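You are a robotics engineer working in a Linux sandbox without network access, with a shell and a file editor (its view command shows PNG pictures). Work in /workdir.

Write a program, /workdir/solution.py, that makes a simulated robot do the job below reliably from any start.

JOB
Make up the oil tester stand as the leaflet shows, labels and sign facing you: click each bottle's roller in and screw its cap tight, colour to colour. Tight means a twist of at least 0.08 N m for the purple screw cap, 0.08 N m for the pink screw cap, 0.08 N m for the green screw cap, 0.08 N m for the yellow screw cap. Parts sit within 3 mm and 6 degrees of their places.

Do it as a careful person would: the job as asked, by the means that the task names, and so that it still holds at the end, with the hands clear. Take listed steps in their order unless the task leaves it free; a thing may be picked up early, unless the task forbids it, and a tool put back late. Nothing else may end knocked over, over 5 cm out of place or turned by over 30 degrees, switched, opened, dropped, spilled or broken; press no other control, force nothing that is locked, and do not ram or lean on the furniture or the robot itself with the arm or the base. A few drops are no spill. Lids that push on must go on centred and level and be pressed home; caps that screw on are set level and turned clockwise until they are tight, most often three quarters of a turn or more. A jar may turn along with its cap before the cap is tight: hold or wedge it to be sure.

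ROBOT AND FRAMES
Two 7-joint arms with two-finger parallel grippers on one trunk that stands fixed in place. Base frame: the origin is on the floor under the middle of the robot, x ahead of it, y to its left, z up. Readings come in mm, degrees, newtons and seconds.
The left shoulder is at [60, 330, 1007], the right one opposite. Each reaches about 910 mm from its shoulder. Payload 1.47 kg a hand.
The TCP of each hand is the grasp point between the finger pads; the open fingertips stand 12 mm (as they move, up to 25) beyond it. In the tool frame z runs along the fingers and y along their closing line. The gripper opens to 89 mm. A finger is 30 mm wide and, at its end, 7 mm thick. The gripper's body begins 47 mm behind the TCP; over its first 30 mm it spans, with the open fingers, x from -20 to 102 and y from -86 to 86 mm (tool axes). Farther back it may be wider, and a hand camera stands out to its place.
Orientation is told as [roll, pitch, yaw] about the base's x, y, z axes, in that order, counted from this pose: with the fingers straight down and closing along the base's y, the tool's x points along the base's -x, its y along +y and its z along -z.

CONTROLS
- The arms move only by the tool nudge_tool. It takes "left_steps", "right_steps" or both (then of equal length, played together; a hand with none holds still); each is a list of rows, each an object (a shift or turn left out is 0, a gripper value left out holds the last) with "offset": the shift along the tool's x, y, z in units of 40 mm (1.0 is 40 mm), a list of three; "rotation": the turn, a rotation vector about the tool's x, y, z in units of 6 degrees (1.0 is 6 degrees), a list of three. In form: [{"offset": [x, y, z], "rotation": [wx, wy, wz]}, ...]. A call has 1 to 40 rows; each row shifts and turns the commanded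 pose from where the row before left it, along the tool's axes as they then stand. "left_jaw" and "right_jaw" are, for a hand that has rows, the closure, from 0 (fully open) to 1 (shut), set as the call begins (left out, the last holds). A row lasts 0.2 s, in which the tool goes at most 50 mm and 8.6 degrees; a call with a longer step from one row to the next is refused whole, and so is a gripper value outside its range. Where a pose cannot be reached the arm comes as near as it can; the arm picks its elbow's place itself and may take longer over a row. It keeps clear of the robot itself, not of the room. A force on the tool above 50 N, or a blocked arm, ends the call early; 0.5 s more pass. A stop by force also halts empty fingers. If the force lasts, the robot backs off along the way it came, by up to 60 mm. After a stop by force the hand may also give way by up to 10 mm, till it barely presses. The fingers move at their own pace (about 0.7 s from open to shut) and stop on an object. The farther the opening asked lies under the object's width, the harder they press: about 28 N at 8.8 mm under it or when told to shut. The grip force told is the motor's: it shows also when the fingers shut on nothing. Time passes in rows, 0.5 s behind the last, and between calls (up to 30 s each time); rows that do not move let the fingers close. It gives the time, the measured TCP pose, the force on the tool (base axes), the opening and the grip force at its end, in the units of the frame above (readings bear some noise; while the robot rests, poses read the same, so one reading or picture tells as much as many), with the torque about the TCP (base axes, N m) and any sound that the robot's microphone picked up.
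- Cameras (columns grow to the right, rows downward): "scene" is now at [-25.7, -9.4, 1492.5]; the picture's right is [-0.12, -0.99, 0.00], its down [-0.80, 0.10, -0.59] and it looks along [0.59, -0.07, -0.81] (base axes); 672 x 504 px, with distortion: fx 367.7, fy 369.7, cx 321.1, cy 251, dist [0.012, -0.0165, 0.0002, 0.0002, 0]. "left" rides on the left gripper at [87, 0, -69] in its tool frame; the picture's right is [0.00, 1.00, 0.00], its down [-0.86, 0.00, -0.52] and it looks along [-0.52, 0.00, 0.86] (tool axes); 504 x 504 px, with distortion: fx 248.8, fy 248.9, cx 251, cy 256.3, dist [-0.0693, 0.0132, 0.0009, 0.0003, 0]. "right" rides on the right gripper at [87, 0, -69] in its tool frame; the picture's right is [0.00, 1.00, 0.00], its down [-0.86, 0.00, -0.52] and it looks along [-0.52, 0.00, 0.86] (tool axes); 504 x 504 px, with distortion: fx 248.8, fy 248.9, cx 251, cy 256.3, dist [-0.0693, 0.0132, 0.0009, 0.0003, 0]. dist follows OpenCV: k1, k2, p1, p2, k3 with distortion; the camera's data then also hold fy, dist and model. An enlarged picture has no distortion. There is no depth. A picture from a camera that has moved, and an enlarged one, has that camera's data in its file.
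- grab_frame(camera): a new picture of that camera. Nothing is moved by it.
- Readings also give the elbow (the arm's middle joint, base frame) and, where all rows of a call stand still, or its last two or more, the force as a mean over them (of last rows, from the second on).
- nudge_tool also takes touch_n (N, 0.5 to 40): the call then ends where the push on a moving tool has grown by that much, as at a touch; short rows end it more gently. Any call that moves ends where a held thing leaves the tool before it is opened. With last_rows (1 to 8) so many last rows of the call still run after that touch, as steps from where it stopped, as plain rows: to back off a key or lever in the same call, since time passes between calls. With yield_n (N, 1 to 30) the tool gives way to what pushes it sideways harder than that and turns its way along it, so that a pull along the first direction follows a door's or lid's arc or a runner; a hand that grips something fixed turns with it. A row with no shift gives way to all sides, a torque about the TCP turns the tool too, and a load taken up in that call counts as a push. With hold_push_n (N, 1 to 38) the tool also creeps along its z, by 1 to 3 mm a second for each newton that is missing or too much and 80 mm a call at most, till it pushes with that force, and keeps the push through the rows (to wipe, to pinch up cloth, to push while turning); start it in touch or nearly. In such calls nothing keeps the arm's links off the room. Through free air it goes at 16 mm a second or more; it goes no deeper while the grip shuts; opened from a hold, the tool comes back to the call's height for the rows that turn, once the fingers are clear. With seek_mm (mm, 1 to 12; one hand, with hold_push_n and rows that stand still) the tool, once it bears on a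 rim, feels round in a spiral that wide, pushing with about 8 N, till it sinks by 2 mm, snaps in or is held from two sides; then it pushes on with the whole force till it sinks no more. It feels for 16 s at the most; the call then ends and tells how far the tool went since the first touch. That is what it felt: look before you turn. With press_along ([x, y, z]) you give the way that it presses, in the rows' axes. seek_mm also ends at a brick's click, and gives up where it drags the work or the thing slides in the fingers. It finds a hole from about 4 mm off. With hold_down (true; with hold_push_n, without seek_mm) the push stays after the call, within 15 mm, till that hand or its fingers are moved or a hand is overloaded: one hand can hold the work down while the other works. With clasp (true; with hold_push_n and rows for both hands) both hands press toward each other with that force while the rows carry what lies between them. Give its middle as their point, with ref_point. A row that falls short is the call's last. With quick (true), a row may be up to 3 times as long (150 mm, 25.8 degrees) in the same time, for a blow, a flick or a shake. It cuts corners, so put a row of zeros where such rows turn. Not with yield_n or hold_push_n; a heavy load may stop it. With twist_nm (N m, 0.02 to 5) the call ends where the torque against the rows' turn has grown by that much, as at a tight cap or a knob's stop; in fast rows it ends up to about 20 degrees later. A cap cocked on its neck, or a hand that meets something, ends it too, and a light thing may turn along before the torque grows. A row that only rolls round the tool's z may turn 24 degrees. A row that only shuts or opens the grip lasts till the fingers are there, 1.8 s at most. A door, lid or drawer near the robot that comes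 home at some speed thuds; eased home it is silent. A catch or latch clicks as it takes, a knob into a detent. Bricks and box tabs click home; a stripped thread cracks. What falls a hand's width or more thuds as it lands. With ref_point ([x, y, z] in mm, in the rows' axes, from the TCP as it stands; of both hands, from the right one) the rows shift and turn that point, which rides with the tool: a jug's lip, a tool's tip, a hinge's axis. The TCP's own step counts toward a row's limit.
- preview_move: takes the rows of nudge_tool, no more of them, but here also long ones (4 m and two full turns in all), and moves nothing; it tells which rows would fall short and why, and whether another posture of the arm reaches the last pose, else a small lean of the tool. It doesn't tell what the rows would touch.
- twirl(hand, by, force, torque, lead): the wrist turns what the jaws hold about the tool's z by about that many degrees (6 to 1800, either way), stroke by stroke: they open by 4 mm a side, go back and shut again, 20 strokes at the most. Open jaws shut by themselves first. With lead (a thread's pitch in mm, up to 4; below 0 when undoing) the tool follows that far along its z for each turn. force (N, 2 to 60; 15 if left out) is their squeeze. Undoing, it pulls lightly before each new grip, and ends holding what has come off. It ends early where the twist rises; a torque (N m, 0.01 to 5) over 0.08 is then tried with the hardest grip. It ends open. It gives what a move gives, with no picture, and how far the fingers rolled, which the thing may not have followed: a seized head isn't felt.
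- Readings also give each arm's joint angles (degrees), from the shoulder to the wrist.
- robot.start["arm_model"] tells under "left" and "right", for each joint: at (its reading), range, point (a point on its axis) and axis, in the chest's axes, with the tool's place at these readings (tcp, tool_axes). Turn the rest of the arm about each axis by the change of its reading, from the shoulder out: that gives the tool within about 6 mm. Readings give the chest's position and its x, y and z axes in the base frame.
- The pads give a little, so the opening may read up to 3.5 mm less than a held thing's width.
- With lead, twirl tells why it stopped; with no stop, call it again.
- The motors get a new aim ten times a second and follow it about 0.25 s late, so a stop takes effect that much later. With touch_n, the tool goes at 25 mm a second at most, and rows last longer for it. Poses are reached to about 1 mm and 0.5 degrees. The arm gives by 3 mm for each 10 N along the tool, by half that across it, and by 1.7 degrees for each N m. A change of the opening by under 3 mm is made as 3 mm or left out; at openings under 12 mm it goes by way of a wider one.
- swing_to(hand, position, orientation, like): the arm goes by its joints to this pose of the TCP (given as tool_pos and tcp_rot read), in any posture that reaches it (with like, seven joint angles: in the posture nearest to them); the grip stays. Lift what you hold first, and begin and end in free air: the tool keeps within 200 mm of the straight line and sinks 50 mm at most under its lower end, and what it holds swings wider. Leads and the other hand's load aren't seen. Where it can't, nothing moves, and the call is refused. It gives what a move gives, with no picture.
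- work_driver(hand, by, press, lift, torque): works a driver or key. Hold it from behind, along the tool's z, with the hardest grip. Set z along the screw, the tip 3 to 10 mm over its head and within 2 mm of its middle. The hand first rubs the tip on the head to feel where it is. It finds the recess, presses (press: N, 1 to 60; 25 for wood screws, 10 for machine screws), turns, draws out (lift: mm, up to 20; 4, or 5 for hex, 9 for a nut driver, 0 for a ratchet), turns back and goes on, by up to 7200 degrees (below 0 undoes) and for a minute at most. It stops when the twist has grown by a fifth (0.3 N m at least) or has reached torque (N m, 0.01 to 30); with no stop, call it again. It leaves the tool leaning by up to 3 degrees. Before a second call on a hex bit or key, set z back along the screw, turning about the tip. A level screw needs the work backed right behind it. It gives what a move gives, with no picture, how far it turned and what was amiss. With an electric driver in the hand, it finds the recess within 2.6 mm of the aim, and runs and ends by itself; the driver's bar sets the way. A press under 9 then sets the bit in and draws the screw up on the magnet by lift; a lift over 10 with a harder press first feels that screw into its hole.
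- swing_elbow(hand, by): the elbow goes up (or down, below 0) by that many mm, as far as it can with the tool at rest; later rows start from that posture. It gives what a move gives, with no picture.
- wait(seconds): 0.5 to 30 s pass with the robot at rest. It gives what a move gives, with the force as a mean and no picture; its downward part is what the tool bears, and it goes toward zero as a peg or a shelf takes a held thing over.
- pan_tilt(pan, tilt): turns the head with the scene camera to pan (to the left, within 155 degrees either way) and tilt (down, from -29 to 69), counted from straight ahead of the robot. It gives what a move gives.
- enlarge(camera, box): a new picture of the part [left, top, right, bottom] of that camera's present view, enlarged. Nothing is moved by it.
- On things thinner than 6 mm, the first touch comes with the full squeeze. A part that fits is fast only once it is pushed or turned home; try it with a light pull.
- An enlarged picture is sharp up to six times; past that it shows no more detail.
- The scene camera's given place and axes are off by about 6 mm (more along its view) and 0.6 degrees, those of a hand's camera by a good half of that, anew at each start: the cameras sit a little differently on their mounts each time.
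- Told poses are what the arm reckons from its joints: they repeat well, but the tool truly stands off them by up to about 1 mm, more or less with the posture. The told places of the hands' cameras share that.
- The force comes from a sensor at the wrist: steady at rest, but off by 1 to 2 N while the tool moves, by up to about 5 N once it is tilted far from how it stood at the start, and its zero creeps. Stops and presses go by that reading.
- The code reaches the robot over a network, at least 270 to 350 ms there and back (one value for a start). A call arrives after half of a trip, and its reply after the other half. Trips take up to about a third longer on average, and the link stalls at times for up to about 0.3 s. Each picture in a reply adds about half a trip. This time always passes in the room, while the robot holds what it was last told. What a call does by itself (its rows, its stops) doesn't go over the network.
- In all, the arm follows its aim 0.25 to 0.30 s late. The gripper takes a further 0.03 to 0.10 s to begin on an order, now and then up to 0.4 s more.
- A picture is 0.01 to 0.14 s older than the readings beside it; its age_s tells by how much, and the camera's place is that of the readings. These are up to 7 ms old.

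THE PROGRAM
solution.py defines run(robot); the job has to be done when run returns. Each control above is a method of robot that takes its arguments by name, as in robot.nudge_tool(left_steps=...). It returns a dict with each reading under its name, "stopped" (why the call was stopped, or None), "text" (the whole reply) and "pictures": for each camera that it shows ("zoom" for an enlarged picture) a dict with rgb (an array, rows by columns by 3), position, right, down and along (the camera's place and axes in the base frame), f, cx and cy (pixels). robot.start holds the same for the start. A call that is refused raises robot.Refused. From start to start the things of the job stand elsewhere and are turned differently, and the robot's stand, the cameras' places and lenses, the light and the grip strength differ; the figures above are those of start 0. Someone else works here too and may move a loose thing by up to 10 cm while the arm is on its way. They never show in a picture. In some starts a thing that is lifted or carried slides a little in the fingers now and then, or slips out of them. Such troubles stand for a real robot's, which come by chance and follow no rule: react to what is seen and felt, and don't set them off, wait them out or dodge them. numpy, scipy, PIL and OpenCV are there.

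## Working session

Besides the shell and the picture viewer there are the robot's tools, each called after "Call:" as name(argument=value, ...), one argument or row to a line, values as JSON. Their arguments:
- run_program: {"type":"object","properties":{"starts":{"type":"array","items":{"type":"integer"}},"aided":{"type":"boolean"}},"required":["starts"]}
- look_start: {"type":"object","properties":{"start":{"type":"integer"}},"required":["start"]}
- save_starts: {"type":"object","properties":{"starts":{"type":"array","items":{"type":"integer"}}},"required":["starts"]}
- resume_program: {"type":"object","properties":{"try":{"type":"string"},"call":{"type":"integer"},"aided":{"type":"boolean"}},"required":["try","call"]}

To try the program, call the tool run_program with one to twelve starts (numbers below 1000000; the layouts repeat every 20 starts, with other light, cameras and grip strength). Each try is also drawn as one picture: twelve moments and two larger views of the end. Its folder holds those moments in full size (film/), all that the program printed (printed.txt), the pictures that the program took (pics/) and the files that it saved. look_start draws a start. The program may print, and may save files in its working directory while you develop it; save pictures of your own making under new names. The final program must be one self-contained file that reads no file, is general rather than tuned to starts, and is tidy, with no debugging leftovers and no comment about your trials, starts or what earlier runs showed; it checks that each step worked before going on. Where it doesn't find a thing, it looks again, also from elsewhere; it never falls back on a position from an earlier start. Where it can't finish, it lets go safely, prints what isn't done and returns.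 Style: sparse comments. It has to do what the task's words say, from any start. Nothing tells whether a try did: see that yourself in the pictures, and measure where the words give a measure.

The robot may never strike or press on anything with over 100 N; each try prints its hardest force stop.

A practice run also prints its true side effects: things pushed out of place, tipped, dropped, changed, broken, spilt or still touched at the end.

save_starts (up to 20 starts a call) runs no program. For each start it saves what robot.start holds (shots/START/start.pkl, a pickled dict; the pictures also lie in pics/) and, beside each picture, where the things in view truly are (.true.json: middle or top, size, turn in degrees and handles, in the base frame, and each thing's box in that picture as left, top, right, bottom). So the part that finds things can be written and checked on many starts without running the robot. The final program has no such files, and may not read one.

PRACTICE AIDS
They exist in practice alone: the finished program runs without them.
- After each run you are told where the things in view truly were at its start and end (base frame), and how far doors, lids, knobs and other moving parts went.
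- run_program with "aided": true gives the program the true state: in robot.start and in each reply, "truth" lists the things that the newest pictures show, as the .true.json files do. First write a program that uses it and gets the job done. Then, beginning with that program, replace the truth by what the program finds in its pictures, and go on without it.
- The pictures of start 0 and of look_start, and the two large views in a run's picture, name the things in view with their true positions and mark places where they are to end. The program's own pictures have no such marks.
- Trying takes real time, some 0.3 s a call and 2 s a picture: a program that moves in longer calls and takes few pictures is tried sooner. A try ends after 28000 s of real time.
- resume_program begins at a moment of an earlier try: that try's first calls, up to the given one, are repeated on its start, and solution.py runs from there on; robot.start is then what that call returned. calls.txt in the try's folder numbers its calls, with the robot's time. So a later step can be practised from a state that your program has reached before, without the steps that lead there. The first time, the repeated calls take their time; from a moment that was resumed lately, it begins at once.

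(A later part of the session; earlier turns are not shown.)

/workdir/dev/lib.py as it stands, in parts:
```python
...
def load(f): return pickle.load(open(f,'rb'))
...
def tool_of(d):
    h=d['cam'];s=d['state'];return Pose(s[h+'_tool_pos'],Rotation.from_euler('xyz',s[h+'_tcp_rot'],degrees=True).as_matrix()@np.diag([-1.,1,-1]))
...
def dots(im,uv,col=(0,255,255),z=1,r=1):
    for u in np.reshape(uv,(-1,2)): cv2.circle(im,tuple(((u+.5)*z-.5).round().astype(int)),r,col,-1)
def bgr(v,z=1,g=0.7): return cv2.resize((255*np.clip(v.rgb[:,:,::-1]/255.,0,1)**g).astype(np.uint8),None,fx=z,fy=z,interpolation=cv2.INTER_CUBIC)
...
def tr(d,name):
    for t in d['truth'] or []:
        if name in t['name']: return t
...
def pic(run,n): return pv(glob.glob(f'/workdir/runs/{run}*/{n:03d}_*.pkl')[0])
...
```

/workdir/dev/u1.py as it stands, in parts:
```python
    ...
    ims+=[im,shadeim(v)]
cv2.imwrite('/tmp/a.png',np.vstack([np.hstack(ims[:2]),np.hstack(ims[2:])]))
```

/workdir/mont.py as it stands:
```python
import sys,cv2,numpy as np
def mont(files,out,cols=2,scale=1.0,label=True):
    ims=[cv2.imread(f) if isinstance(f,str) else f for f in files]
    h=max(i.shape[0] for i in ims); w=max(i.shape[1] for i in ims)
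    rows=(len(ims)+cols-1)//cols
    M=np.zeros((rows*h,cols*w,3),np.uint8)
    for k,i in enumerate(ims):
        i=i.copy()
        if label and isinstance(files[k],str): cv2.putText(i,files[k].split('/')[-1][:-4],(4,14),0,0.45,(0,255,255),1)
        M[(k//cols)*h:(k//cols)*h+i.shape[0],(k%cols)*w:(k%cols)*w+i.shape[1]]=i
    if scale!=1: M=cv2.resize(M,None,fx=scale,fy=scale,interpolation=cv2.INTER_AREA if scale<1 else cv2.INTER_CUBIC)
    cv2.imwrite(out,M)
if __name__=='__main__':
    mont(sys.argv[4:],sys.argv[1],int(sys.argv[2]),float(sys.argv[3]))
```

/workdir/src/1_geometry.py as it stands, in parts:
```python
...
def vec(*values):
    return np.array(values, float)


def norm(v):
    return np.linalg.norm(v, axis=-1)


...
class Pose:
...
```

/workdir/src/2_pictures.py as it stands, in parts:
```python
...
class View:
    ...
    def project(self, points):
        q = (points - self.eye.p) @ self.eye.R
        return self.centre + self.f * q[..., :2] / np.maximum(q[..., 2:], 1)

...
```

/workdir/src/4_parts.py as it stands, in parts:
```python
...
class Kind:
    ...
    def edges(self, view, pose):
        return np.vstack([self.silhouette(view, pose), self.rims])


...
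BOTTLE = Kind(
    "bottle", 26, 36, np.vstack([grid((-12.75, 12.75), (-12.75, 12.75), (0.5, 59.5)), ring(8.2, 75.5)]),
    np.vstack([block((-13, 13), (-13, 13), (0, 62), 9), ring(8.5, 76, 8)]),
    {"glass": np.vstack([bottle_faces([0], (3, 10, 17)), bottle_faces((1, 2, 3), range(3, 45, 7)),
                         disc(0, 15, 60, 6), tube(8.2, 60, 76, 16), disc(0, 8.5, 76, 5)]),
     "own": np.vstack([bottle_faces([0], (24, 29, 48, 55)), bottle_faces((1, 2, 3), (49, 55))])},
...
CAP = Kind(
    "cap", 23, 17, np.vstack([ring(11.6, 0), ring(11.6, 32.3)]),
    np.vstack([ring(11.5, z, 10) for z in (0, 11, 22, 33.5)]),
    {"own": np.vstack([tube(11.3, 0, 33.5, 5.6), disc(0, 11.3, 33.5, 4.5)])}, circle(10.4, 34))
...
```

```bash
cd /workdir; grep -v -e survey -e is_there -e find_label runs/032_start2/log.txt | cut -c1-160 | awk '/== yellow bottle/{f=1} f' | sed -n 16,90p; grep " sign " runs/032_start9/moves.txt | cut -c1-190
```

```text
  fit SETBACK it found no seat
   c418 t797 l [730.5, 291.5, 814.0] [0.1, 23.1, -153.2] F [0.5, -0.1, 0.2] w 26.0 stopped in row 10 (left hand): the force on the tool changed by as muc 
  locate c427 p81 P[734.5 292.9 748.5] yaw27.1 axis[ 0.  -0.  57.3] 
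  choose c427 p81 plan left h54 pick[27.1 23. ] place[-2.5 23. ] spot[702.  -37.8 766.3] open42 
  pinpoint c429 p82 P[734.7 293.7 748.5] yaw26.9 axis[ 0.  -0.  57.3] 
   c434 t827 l [730.1, 291.1, 901.9] [-0.3, 22.9, -153.3] F [-0.8, -0.6, -0.2] w 0.0 stopped in row 4 (left hand): the held thing left the tool; the comman 
  fit SETBACK stopped in row 4 (left hand): the held thing left the tool; the commanded pose is now the measured one
  locate c441 p84 P[727.6 294.6 769.1] yaw18.6 axis[56.  11.9  0. ] 
  choose c441 p84 plan left h30 pick[12. 35.] place[-90.  35.] spot[604.7 151.2 769.1] open34 
  pinpoint c443 p85 None 
  rearrange SETBACK it has moved
  fit SETBACK it has moved
  locate c450 p87 P[733.2 291.1 769.1] yaw24.6 axis[54.5 17.7  0. ] 
  choose c450 p87 plan left h30 pick[18. 35.] place[-90.  35.] spot[604.4 151.3 769.1] open34 
  pinpoint c452 p88 P[730.4 290.3 769.1] yaw2.7 axis[54.3 18.2  0. ] 
   c457 t871 l [748.3, 295.5, 793.6] [1.2, 35.4, -160.8] F [-0.4, -1.0, -0.5] w 33.5 stopped in row 8 (left hand): the force on the tool changed by as much 
  rearrange SETBACK the fingers met something
  fit SETBACK the fingers met something
  locate c478 p95 P[729.8 291.3 769.1] yaw22.6 axis[55.1 15.8  0. ] 
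  choose c478 p95 plan left h40 pick[16. 35.] place[-90.  35.] spot[607.1 147.4 761.4] open34 
  pinpoint c480 p96 P[730.1 290.3 769.1] yaw8.4 axis[54.3 18.2  0. ] 
   c493 t942 l [606.9, 121.0, 788.3] [-0.2, 35.0, 89.9] F [0.0, -0.4, 0.0] w 26.0 stopped in row 7 (left hand): the force on the tool changed by as much 
  rearrange c495 p96 None 
  fit c495 p96 False 
  locate c501 p98 P[609.1 145.7 761.6] yaw-43.1 axis[  0.  -57.3   0. ] 
  choose c501 p98 plan left h45 pick[-90. -30.] place[-90.  60.] spot[606.8 111.6 748.6] open42 
  pinpoint c503 p99 P[607.8 145.7 761.6] yaw-88.3 axis[ -0.7 -57.3   0. ] 
   c516 t992 l [606.9, 130.5, 804.7] [0.1, 59.9, 90.2] F [-0.3, -0.8, 0.1] w 26.0 stopped in row 10 (left hand): the force on the tool changed by as muc 
  rearrange c518 p99 None 
  fit c518 p99 False 
  locate c524 p101 P[607.1 108.7 748.7] yaw-83.0 axis[ 0.   0.  57.3] 
  choose c524 p101 plan left h54 pick[-83.  31.] place[-2.3 31. ] spot[704.7 -41.5 758.7] open42 
  pinpoint c526 p102 P[607.5 109.2 748.7] yaw-90.0 axis[-0.  -0.  57.3] 
  follow_slide c538 p103 P[671.9 -38.1 791.6] yaw-2.4 axis[-0.7 -2.  57.3] exp P[671.2 -39.9 805.6] yaw-2.4 axis[ 0.2 -0.3 57.3]
  sight_place c539 p104 [704.9 -41.3 758.7] 
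   c544 t1044 l [699.1, -40.2, 855.0] [1.8, 30.2, 178.7] F [-0.7, -0.3, 0.9] w 26.0 stopped in row 9 (left hand): the force on the tool changed by as much 
  follow_slide c546 p105 P[705.3 -42.  782.2] yaw-2.6 axis[-0.   0.1 57.3] exp P[704.4 -42.2 782.2] yaw-2.6 axis[-0.   0.1 57.3]
   c551 t1053 l [699.1, -40.0, 854.9] [2.1, 30.2, 178.5] F [0.2, -0.5, 0.8] w 26.0 stopped in row 7 (left hand): the force on the tool changed by as much 
  follow_slide c553 p106 P[704.6 -41.7 782. ] yaw-2.6 axis[-0.   0.1 57.3] exp P[704.2 -41.9 782. ] yaw-2.6 axis[-0.   0.1 57.3]
   c558 t1062 l [699.6, -40.0, 855.0] [2.1, 30.2, 178.5] F [-0.6, -0.8, 1.1] w 26.0 stopped in row 7 (left hand): the force on the tool changed by as much 
  follow_slide c560 p107 P[707.  -42.  782.4] yaw-2.6 axis[-0.   0.1 57.3] exp P[706.1 -41.9 782.4] yaw-2.6 axis[-0.   0.1 57.3]
   c564 t1071 l [695.0, -40.0, 853.8] [2.0, 30.3, 178.5] F [-0.7, -0.3, 0.4] w 26.0 stopped in row 9 (left hand): the force on the tool changed by as much 
  follow_slide c566 p108 P[703.  -40.8 781.2] yaw-2.6 axis[-0.2 -0.  57.3] exp P[702.8 -40.6 781.2] yaw-2.6 axis[-0.2 -0.  57.3]
   c568 t1076 l [696.8, -39.7, 854.2] [1.9, 30.5, 178.6] F [-1.0, -0.4, 0.7] w 26.0 stopped in row 8 (left hand): the force on the tool changed by as much 
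  follow_slide c570 p109 P[704.9 -40.  781.8] yaw-2.4 axis[ 0.2 -0.1 57.3] exp P[703.8 -39.8 781.8] yaw-2.4 axis[ 0.2 -0.1 57.3]
   c575 t1086 l [696.4, -40.6, 854.2] [1.8, 30.0, 178.6] F [0.1, -0.5, 0.8] w 26.0 stopped in row 7 (left hand): the force on the tool changed by as much 
  follow_slide c577 p110 P[705.1 -42.7 781.2] yaw-2.4 axis[ 0.2 -0.1 57.3] exp P[705.  -42.6 781.2] yaw-2.4 axis[ 0.2 -0.1 57.3]
   c582 t1095 l [698.5, -39.6, 854.7] [1.9, 29.9, 178.6] F [-0.6, -0.8, 0.8] w 26.0 stopped in row 8 (left hand): the force on the tool changed by as much 
  follow_slide c584 p111 P[708.3 -41.5 781.8] yaw-2.4 axis[ 0.2 -0.1 57.3] exp P[707.1 -41.2 781.8] yaw-2.4 axis[ 0.2 -0.1 57.3]
   c589 t1105 l [690.4, -40.0, 849.0] [1.8, 29.9, 178.5] F [-0.2, -0.8, -0.9] w 26.0 stopped in row 10 (left hand): the force on the tool changed by as muc 
  follow_slide c591 p112 P[702.1 -41.  776.1] yaw-2.4 axis[ 0.2 -0.2 57.3] exp P[701.3 -41.  776.1] yaw-2.4 axis[ 0.2 -0.2 57.3]
  seat SETBACK it won't go in
  fit SETBACK it won't go in
   c596 t1119 l [608.8, 121.2, 829.5] [2.2, 29.9, 91.0] F [0.4, -0.6, -0.7] w 26.0 stopped in row 10 (left hand): the force on the tool changed by as muc 
== purple roller t 1130.3
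  locate c605 p114 P[601.3 225.7 752.4] yaw0.0 axis[ 0.   0.  57.3] 
  choose c605 p114 plan left h18.5 pick[ 0. 15.] place[-16.9  15. ] spot[711.8 132.2 826.7] open24 
  pinpoint c607 p115 P[601.2 225.1 752.4] yaw-0.0 axis[-0.   0.  57.3] 
  follow_slide c616 p116 P[648.3 152.1 862.7] yaw-16.8 axis[-0.   0.2 57.3] exp P[647.9 152.5 862.7] yaw-16.8 axis[-0.   0.2 57.3]
  pinpoint c617 p117 P[713.1 133.1 758.7] yaw-2.4 axis[-0.  -0.  57.3] 
  sight_place c617 p117 [713.1 133.1 826.7] 
   c622 t1168 l [713.6, 133.1, 866.8] [0.0, 15.2, 163.3] F [-0.3, -0.4, 0.5] w 14.8 stopped in row 13 (left hand): the force on the tool changed by as muc 
  seat c622 p117 None rest [ 0.4 -0.2 -0.5]
   c623 t1171 l [713.5, 133.2, 865.2] [-0.1, 15.5, 163.2] F [0.4, -1.4, 0.8] w 14.8 stopped in row 14 (left hand): the force on the tool changed by as muc snap
  click c624 p117 None 
  pinpoint c628 p118 P[712.1 133.1 826.7] yaw-16.9 axis[ 0.   0.  57.3] 
  fit c628 p118 True 
== pink roller t 1177.5
  locate c634 p120 P[ 602.8 -259.1  753.8] yaw0.0 axis[ 0.   0.  57.3] 
  choose c634 p120 plan right h18.5 pick[ 0. 17.] place[31.8 17. ] spot[711.1  74.5 827.8] open24 
  pinpoint c636 p121 P[ 602.3 -260.   753.8] yaw-0.0 axis[ 0.  -0.  57.3] 
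  follow_slide c648 p122 P[657.   41.5 864.3] yaw31.9 axis[ 0.1 -0.2 57.3] exp P[656.6  41.4 864.3] yaw31.9 axis[ 0.1 -0.2 57.3]
  pinpoint c649 p123 P[710.2  74.2 759.8] yaw-2.5 axis[-0.  -0.  57.3] 
  sight_place c649 p123 [710.2  74.2 827.8] 
   c651 t1219 r [710.6, 73.8, 868.6] [-0.1, 17.0, -148.1] F [-0.1, -0.9, 0.4] w 14.4 stopped in row 13 (right hand): the force on the tool changed by as mu 
c632 r sign park<use<look_down<survey<locate [ 560.3 -329.9  999.6] [ 0 15  0] S420 J [-56 -10  53 122  12  49  -8] E [  83 -290 1301] w 70.1
c633 r sign unfold<park<use<look_down<survey<locate [ 559.8 -330.1  999.8] [ 0 15  0] S421 J [ -1  -6   1 123   0  48   0] E [  82 -330 1304] w 70.1
c634 l sign move<travel<look_down<survey<locate [554.7 160.7 944.3] [ 0 31  0] S356 J [ 10  -3  10 136 -28  20  44] E [  93  315 1302] w 88.3
c636 l sign move<travel<look_down<survey<locate [554.6 321.1 944.2] [ 0 31  0] S322 J [  8  -9  -8 144  -5  14   5] E [  66  336 1305] w 88.3
c638 l sign move<travel<face_sign<put_up_sign [656.7 248.8 910.6] [ 2 60  0] S354 J [  -8   14   16  121 -147   18  149] E [ 182  332 1278] w 88.3
c640 l sign move<travel<put_up_sign [802.3 237.3 924.5] [-90  45  12] S641 J [-26  83  89  39 -42  76 -86] E [ 344  413 1041] w 20.5
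c641 l sign settle<put_up_sign [803.4 237.1 923.5] [-90  45  12] S642 J [-26  83  89  38 -42  77 -87] E [ 345  410 1041] w 20.5
c642 l sign settle<put_up_sign [802.3 238.  924.8] [-90  45  12] S641 J [-27  83  89  39 -42  76 -86] E [ 344  413 1041] w 20.5
c643 l sign settle<put_up_sign [802.9 237.7 924.9] [-90  45  12] S642 J [-26  83  89  38 -42  77 -87] E [ 344  411 1041] w 20.5
c644 l sign put_up_sign [802.9 237.5 889.9] [-90  45  12] S638 J [-28  86  87  42 -42  73 -88] E [ 343  421 1027] w 20.5
c645 l sign set_width<close_on<put_up_sign [802.3 237.4 890. ] [-90  45  11] S639 J [-28  86  87  41 -42  74 -87] E [ 343  420 1027] w 4.0
c646 l sign put_up_sign [800.3 237.5 914.7] [-90  45  12] S638 J [-28  83  88  42 -41  74 -86] E [ 341  422 1038] w 1.9
c647 l sign move<put_up_sign [782.4 237.9 949.8] [-90  45   5] S645 J [-24  80  86  34 -38  84 -82] E [ 345  401 1057] w 1.9
c648 l sign move<travel<put_up_sign [780.9 237.2 974.5] [-90  45   5] S649 J [-17  77  83  21 -34  90 -84] E [ 350  365 1066] w 1.9
c649 l sign move<travel<put_up_sign [765.8  20.6 948.5] [-90  45   5] S637 J [-10  76  76  44 -31  65 -69] E [ 352  332 1066] w 1.9
c650 r sign move<check_sign_hold<put_up_sign [ 559.5 -128.5  910.5] [35 55  0] S296 J [  36    4  -13  132  136   15 -143] E [ 125 -298 1296] w 88.7
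c652 r sign park<check_sign_hold<put_up_sign [ 560.  -330.3 1000.6] [ 0 15  0] S419 J [ -2  -6   2 123   1  48  -1] E [  81 -329 1304] w 88.7
c653 r sign unfold<park<check_sign_hold<put_up_sign [ 560.3 -329.8 1000.4] [ 0 15  0] S421 J [ -2  -6   2 122   0  48   0] E [  82 -329 1304] w 88.7
c654 l sign move<seat<put_up_sign [764.1  18.8 925.1] [-90  42   5] S635 J [-10  76  73  45 -32  64 -69] E [ 352  330 1063] w 1.9
c655 l sign settle<seat<put_up_sign [764.3  19.2 926.4] [-90  42   5] S636 J [-10  76  73  45 -32  64 -69] E [ 352  331 1063] w 1.9
c656 l sign settle<seat<put_up_sign [764.4  19.9 926.5] [-90  43   5] S635 J [-10  77  77  45 -36  65 -68] E [ 353  332 1059] w 1.9
c657 l sign settle<seat<put_up_sign [763.6  20.  926.7] [-90  43   5] S635 J [-11  77  77  46 -36  65 -68] E [ 353  334 1060] w 1.9
c658 l sign seat<put_up_sign [765.3  19.8 904.2] [-90  42   5] S634 J [-11  79  76  46 -36  63 -69] E [ 354  335 1051] w 1.9
c659 l sign let_go<put_up_sign [765.4  19.8 904.3] [-90  42   5] S634 J [-11  79  76  46 -36  63 -69] E [ 354  335 1051] w 20.1
c660 l sign move<rise<put_up_sign [765.4  19.9 954.3] [-90  42   5] S641 J [ -8  75  76  40 -33  69 -68] E [ 351  318 1069] w 20.1
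c661 l sign move<travel<face_sign<straighten_sign<put_up_sign [625.1  38.9 924.1] [ 0 60  0] S400 J [ 92  45 -59 124  38 -15  17] E [  97  102 1195] w 88.7
c663 l sign move<travel<straighten_sign<put_up_sign [774.9 105.2 932.1] [-90  55   1] S641 J [-18  86  92  40 -37  75 -75] E [ 354  372 1029] w 34.1
c664 l sign settle<straighten_sign<put_up_sign [775.  105.2 932.1] [-90  55   1] S640 J [-18  86  92  40 -37  75 -75] E [ 354  372 1029] w 34.1
c665 l sign settle<straighten_sign<put_up_sign [776.1 106.2 932. ] [-90  55   1] S641 J [-18  86  92  39 -37  75 -75] E [ 354  370 1029] w 34.1
c666 l sign settle<straighten_sign<put_up_sign [774.  105.2 932.2] [-90  55   1] S639 J [-19  86  92  41 -37  74 -75] E [ 353  375 1029] w 34.1
c667 l sign straighten_sign<put_up_sign [774.1 105.3 897.8] [-90  55   1] S637 J [-20  89  91  43 -38  72 -76] E [ 353  381 1014] w 34.1
c668 l sign set_width<straighten_sign<put_up_sign [774.2 105.4 897.6] [-90  55   1] S637 J [-20  89  91  43 -38  72 -76] E [ 353  381 1014] w 1.9
c669 l sign straighten_sign<put_up_sign [772.3 105.2 902.1] [-90  55   2] S635 J [-21  88  91  45 -38  71 -76] E [ 352  387 1016] w 1.9
c670 l sign straighten_sign<put_up_sign [772.6 105.2 897.5] [-90  55   2] S634 J [-21  89  91  46 -38  70 -76] E [ 352  388 1013] w 1.9
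c671 l sign set_width<straighten_sign<put_up_sign [771.9 105.4 897.4] [-90  55   1] S635 J [-21  89  91  45 -37  71 -76] E [ 352  387 1014] w 23.9
c672 l sign move<rise<straighten_sign<put_up_sign [771.5 105.4 947.8] [-90  55   1] S638 J [-20  84  91  42 -35  74 -74] E [ 352  379 1037] w 23.9
c673 l sign move<travel<face_sign<straighten_sign<put_up_sign [625.2  38.6 923.7] [ 0 60  0] S400 J [ 86  42 -48 118  65 -19 -13] E [ 114  111 1201] w 88.7
c675 l sign move<travel<straighten_sign<put_up_sign [775.7 105.5 932.4] [-90  55   1] S642 J [-18  86  93  38 -38  76 -75] E [ 354  368 1029] w 33.5
c676 l sign settle<straighten_sign<put_up_sign [775.5 105.2 931.3] [-90  55   1] S641 J [-18  86  93  39 -38  75 -75] E [ 354  369 1028] w 33.5
c677 l sign settle<straighten_sign<put_up_sign [774.5 105.7 932.8] [-90  55   1] S640 J [-18  86  93  39 -38  75 -75] E [ 354  371 1029] w 33.5
c678 l sign settle<straighten_sign<put_up_sign [774.6 106.  931.4] [-90  55   1] S640 J [-18  86  93  40 -38  75 -75] E [ 354  372 1028] w 33.5
c679 l sign straighten_sign<put_up_sign [774.8 105.1 896.7] [-90  55   1] S638 J [-19  89  92  42 -38  72 -76] E [ 354  377 1013] w 33.5
c680 l sign set_width<straighten_sign<put_up_sign [774.8 104.9 896.9] [-90  55   1] S638 J [-19  89  92  42 -38  72 -76] E [ 354  377 1013] w 1.9
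c681 l sign straighten_sign<put_up_sign [773.2 105.2 901.2] [-90  55   1] S636 J [-20  89  92  44 -38  72 -76] E [ 353  383 1015] w 1.9
c682 l sign straighten_sign<put_up_sign [773.1 105.4 896.7] [-90  55   1] S636 J [-20  89  91  44 -38  72 -76] E [ 353  384 1013] w 1.9
c683 l sign set_width<straighten_sign<put_up_sign [773.2 105.4 896.8] [-90  55   1] S637 J [-20  89  91  43 -38  72 -76] E [ 353  380 1013] w 23.9
c684 l sign move<rise<straighten_sign<put_up_sign [772.2 105.4 946.7] [-90  55   1] S640 J [-19  85  92  41 -36  75 -74] E [ 353  375 1036] w 23.9
c685 l sign move<travel<face_sign<straighten_sign<put_up_sign [625.2  38.8 923.5] [-1 60  0] S400 J [ 87  42 -49 119  61 -18  -9] E [ 113  111 1202] w 88.7
c687 l sign let_go<back_out<<module><_run_code [625.2  38.9 923. ] [-1 60  0] S400 J [ 87  42 -49 119  61 -18  -9] E [ 113  111 1201] w 88.7
c688 l sign park<back_out<<module><_run_code [560.7 329.4 998.8] [ 0 15  0] S419 J [  99   25 -107  122   32   54  -23] E [  93  215 1280] w 88.7
c689 l sign unfold<park<back_out<<module><_run_code [ 559.7  329.1 1000.1] [ 0 15  0] S419 J [  0  -6   0 123   0  48   0] E [  81  330 1304] w 88.7
```

```bash
cd /workdir/dev; cat > hist.py <<'E'
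from lib import *
# hist.py run name... : truth history of things
run=sys.argv[1];last={}
for f in sorted(glob.glob(f'/workdir/runs/{run}*/*.pkl')):
    d=load(f)
    for name in sys.argv[2:]:
        t=tr(d,name)
        if t:
            s=([int(x) for x in t['centre']],int(t['yaw']),t['tilt'])
            if name not in last or norm(vec(*s[0])-last[name][0])>1.5 or abs(s[2]-last[name][2])>1: print(f.split('/')[-1][:-4],name,*s, ('est %s'%d['stand'][0]) if name=='stand' else '');last[name]=s
E
python3 hist.py 032_start2 stand calm "purple screw"; python3 hist.py 032_start2 joy | sed -n 5,14p
```

```text
001__sight_stand calm [732, -200, 787] -76 0 
001__sight_stand purple screw [665, -270, 766] 0 0 
002__calibrate stand [737, 10, 764] -90 0 est [729.82   0.34 773.45]
019_purple-bottle_check_hold calm [687, 125, 841] -90 0 
021_purple-bottle_check_hold calm [720, 126, 819] -90 1 
022_purple-bottle_inspect calm [720, 126, 797] -90 0 
045_green-bottle_survey stand [734, 12, 764] -91 0 est [732.79  14.5  785.61]
045_green-bottle_survey calm [718, 128, 797] -91 0 
055_green-bottle_survey stand [732, 14, 764] -91 0 est [729.91  15.92 785.82]
060_green-bottle_survey calm [717, 130, 797] -91 0 
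065_green-bottle_survey stand [730, 15, 764] -92 0 est [727.99  17.44 786.27]
070_yellow-bottle_survey stand [728, 16, 764] -92 0 est [726.48  18.43 786.02]
070_yellow-bottle_survey calm [714, 132, 797] -92 0 
080_yellow-bottle_survey stand [726, 17, 764] -92 0 est [724.3   19.57 785.92]
128_purple-cap_check_hold purple screw [707, 101, 892] 80 0 
130_purple-cap_check_hold purple screw [711, 132, 857] 80 0 
131_purple-cap_check_hold calm [712, 132, 809] -92 0 
132_purple-cap_check_hold calm [711, 133, 820] -92 0 
132_purple-cap_check_hold purple screw [711, 133, 868] 80 0 
133_purple-cap_check_hold calm [711, 129, 820] -92 0 
133_purple-cap_check_hold purple screw [711, 129, 868] 80 0 
134_purple-cap_check_hold calm [709, 132, 820] -92 0 
134_purple-cap_check_hold purple screw [709, 132, 868] 80 0 
135_purple-cap_check_hold calm [713, 131, 819] -92 0 
135_purple-cap_check_hold purple screw [712, 131, 867] 80 0 
136_purple-cap_check_hold calm [712, 135, 820] -92 0 
136_purple-cap_check_hold purple screw [712, 135, 868] 80 0 
137_purple-cap_check_hold calm [711, 129, 821] -92 0 
137_purple-cap_check_hold purple screw [711, 129, 869] 80 0 
138_purple-cap_survey calm [805, 48, 762] 8 90 
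138_purple-cap_survey purple screw [655, -273, 760] -89 90 
145_purple-cap_survey purple screw [735, -250, 760] -84 90 
152_purple-cap_survey purple screw [601, -68, 760] 180 90 
159_purple-cap_survey purple screw [600, -68, 766] -107 0 
162_purple-cap_check_hold purple screw [667, 89, 893] -64 0 
164_purple-cap_survey purple screw [600, -68, 766] -107 0 
167_purple-cap_check_hold purple screw [667, 89, 893] -64 0 
169_purple-cap_survey purple screw [599, -69, 766] -107 0 
172_purple-cap_check_hold purple screw [668, 90, 893] -64 0 
174_purple-cap_survey purple screw [600, -68, 766] -107 0 
177_purple-cap_check_hold purple screw [668, 89, 891] -64 0 
179_pink-cap_survey purple screw [599, -68, 766] -107 0 
080_yellow-bottle_survey joy [735, 294, 787] -63 0 
083_yellow-bottle_survey joy [767, 303, 768] -71 79 
097_yellow-bottle_survey joy [606, 107, 762] 180 90 
100_yellow-bottle_survey joy [607, 109, 787] -180 0 
103_yellow-bottle_check_hold joy [673, -40, 829] -92 17 
105_yellow-bottle_check_hold joy [706, -43, 820] -92 16 
108_yellow-bottle_check_hold joy [702, -41, 819] -92 16 
110_yellow-bottle_check_hold joy [703, -43, 819] -92 16 
111_yellow-bottle_check_hold joy [705, -42, 820] -92 16 
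112_yellow-bottle_check_hold joy [698, -41, 814] -92 16 
```

```bash
cd /workdir; grep -v -e survey -e is_there -e find_label runs/032_start2/log.txt | cut -c1-160 | awk '/== purple cap/{f=1} f' | sed -n 1,16p;  grep "purple-cap" runs/032_start2/moves.txt | sed -n 12,28p | cut -c1-110; cd dev; cat > u3.py <<'E'
from lib import *
ims=[]
for n in (103,129,130):
    v=pic('032_start2',n);T=tool_of(v.d)@Pose(*v.d['held']);im=bgr(v);K=BOTTLE if n==103 else CAP
    if n!=129: dots(im,v.project(T(K.edges(v,T)[:,0])))
    ims.append(im);print(n,T.p,tr(v.d,'purple screw'),tr(v.d,'calm'))
cv2.imwrite('/tmp/a.png',np.hstack(ims))
E
python3 u3.py | cut -c1-400
```

```text
== purple cap t 1230.5
  locate c663 p126 P[ 666.2 -269.8  749.5] yaw0.0 axis[ 0.   0.  57.3] 
  choose c663 p126 plan right h24 pick[ 0. 35.] place[80.3 35. ] spot[713.4 132.2 822.6] open36 
  pinpoint c665 p127 P[ 665.2 -270.   749.5] yaw0.0 axis[-0.  -0.  57.3] 
  follow_slide c675 p128 P[705.4  99.8 875.5] yaw80.7 axis[ 0.1  0.  57.3] exp P[705.5  99.7 875.5] yaw80.7 axis[ 0.1  0.  57.3]
  pinpoint c676 p129 P[711.2 131.8 759.6] yaw-2.3 axis[-0.  -0.  57.3] 
  sight_place c676 p129 [711.2 131.8 822.6] 
   c681 t1276 r [710.3, 125.2, 868.4] [0.3, 35.2, -99.2] F [-0.4, -0.7, -0.4] w 22.8 stopped in row 12 (right hand): the force on the tool changed by as mu 
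  follow_slide c683 p130 P[709.7 131.3 840.2] yaw80.6 axis[-0.1 -0.2 57.3] exp P[709.6 131.1 840.2] yaw80.6 axis[-0.1 -0.2 57.3]
   c686 t1284 r [710.7, 124.9, 867.8] [0.1, 34.8, -99.4] F [-0.5, -0.4, -1.6] w 22.8 stopped in row 11 (right hand): the force on the tool changed by as mu 
  follow_slide c688 p131 P[710.4 130.9 839.8] yaw80.6 axis[ 0.1  0.1 57.3] exp P[710.4 130.8 839.8] yaw80.6 axis[ 0.1  0.1 57.3]
   c691 t1291 r [710.2, 126.4, 878.2] [0.2, 34.7, -99.4] F [-0.4, -1.2, -1.5] w 22.8 stopped in row 6 (right hand): the force on the tool changed by as muc 
  follow_slide c693 p132 P[710.2 131.9 851.5] yaw80.6 axis[ 0.1  0.1 57.3] exp P[710.1 131.9 851.5] yaw80.6 axis[ 0.1  0.1 57.3]
   c698 t1300 r [709.8, 124.0, 879.1] [0.1, 35.0, -99.4] F [-0.6, 0.2, -0.2] w 22.8 stopped in row 7 (right hand): the force on the tool changed by as muc 
  follow_slide c700 p133 P[709.6 128.9 851.3] yaw80.6 axis[ 0.1  0.2 57.3] exp P[709.6 128.9 851.3] yaw80.6 axis[ 0.1  0.2 57.3]
   c705 t1309 r [709.4, 124.9, 878.4] [0.6, 34.9, -99.2] F [0.8, -0.8, -1.7] w 22.8 stopped in row 7 (right hand): the force on the tool changed by as muc 
c672 r purple-cap set_width<close_on<take<fit [ 658.5 -269.5  783.1] [ 0 35  0] S403 J [ 19  32 -18 125 -28 -1
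c673 r purple-cap move<rise<fit [ 658.3 -269.7  799.5] [ 0 35  0] S401 J [ 17  30 -16 125 -28 -10  35] E [ 244
c674 r purple-cap move<travel<fit [705.6  93.7 909.3] [80 35  0] S617 J [  3  62  48  58 -16  49 -50] E [ 333 
c677 r purple-cap move<seat<fit [708.9 125.  887.3] [81 35  0] S632 J [ 10  68  46  49 -17  51 -49] E [ 334 -2
c678 r purple-cap settle<seat<fit [709.6 124.8 888.2] [81 35  0] S633 J [ 10  68  46  48 -17  51 -50] E [ 334 
c679 r purple-cap settle<seat<fit [710.7 125.  888.2] [81 35  0] S634 J [ 10  68  46  47 -17  52 -50] E [ 334 
c680 r purple-cap settle<seat<fit [710.7 124.9 889.6] [81 35  0] S634 J [ 10  68  46  47 -17  52 -50] E [ 334 
c681 r purple-cap seat<fit [710.3 125.2 868.4] [81 35  0] S631 J [ 10  69  46  50 -17  48 -50] E [ 336 -245 10
c682 r purple-cap seat<fit [709.9 125.2 873.8] [81 35  0] S631 J [ 10  68  46  49 -17  49 -50] E [ 336 -245 10
c684 r purple-cap move<seat<fit [708.4 124.9 888.3] [81 35  0] S633 J [ 10  67  46  48 -16  51 -49] E [ 334 -2
c685 r purple-cap settle<seat<fit [709.9 124.8 888.5] [81 35  0] S634 J [ 10  68  46  47 -16  52 -50] E [ 334 
c686 r purple-cap seat<fit [710.7 124.9 867.8] [81 35  0] S632 J [ 10  69  45  49 -16  49 -50] E [ 336 -244 10
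c687 r purple-cap seat<fit [710.7 124.9 874. ] [81 35  0] S633 J [ 10  69  45  48 -16  50 -50] E [ 335 -243 10
c689 r purple-cap move<seat<fit [708.5 126.2 889. ] [81 35  0] S632 J [ 10  67  45  48 -16  51 -49] E [ 333 -2
c690 r purple-cap settle<seat<fit [710.5 126.4 888.5] [81 35  0] S634 J [ 11  68  45  47 -16  52 -50] E [ 334 
c691 r purple-cap seat<fit [710.2 126.4 878.2] [80 35  0] S633 J [ 11  68  45  48 -16  50 -50] E [ 334 -241 10
c692 r purple-cap seat<fit [710.6 126.2 885.4] [81 35  0] S634 J [ 11  68  45  48 -16  51 -50] E [ 334 -241 10
103 [671.47 -40.45 805.89] {'name': 'purple screw cap', 'centre': [665.0, -270.0, 766.0], 'size': [23.0, 23.0, 34.0], 'yaw': 0.0, 'tilt': 0, 'foot_top_z': [749.0, 782.0]} {'name': 'calm blend bottle', 'centre': [713.0, 133.0, 797.0], 'size': [26.0, 26.0, 76.0], 'yaw': -92.0, 'tilt': 0, 'foot_top_z': [759.0, 835.0]}
129 [706.68 100.5  875.46] {'name': 'purple screw cap', 'centre': [707.0, 101.0, 892.0], 'size': [23.0, 23.0, 34.0], 'yaw': 80.0, 'tilt': 0, 'foot_top_z': [875.0, 908.0]} {'name': 'calm blend bottle', 'centre': [713.0, 133.0, 797.0], 'size': [26.0, 26.0, 76.0], 'yaw': -92.0, 'tilt': 0, 'foot_top_z': [759.0, 835.0]}
130 [711.03 132.11 839.98] {'name': 'purple screw cap', 'centre': [711.0, 132.0, 857.0], 'size': [23.0, 23.0, 34.0], 'yaw': 80.0, 'tilt': 0, 'foot_top_z': [840.0, 874.0]} {'name': 'calm blend bottle', 'centre': [713.0, 132.0, 797.0], 'size': [26.0, 26.0, 76.0], 'yaw': -92.0, 'tilt': 0, 'foot_top_z': [759.0, 835.0]}
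```

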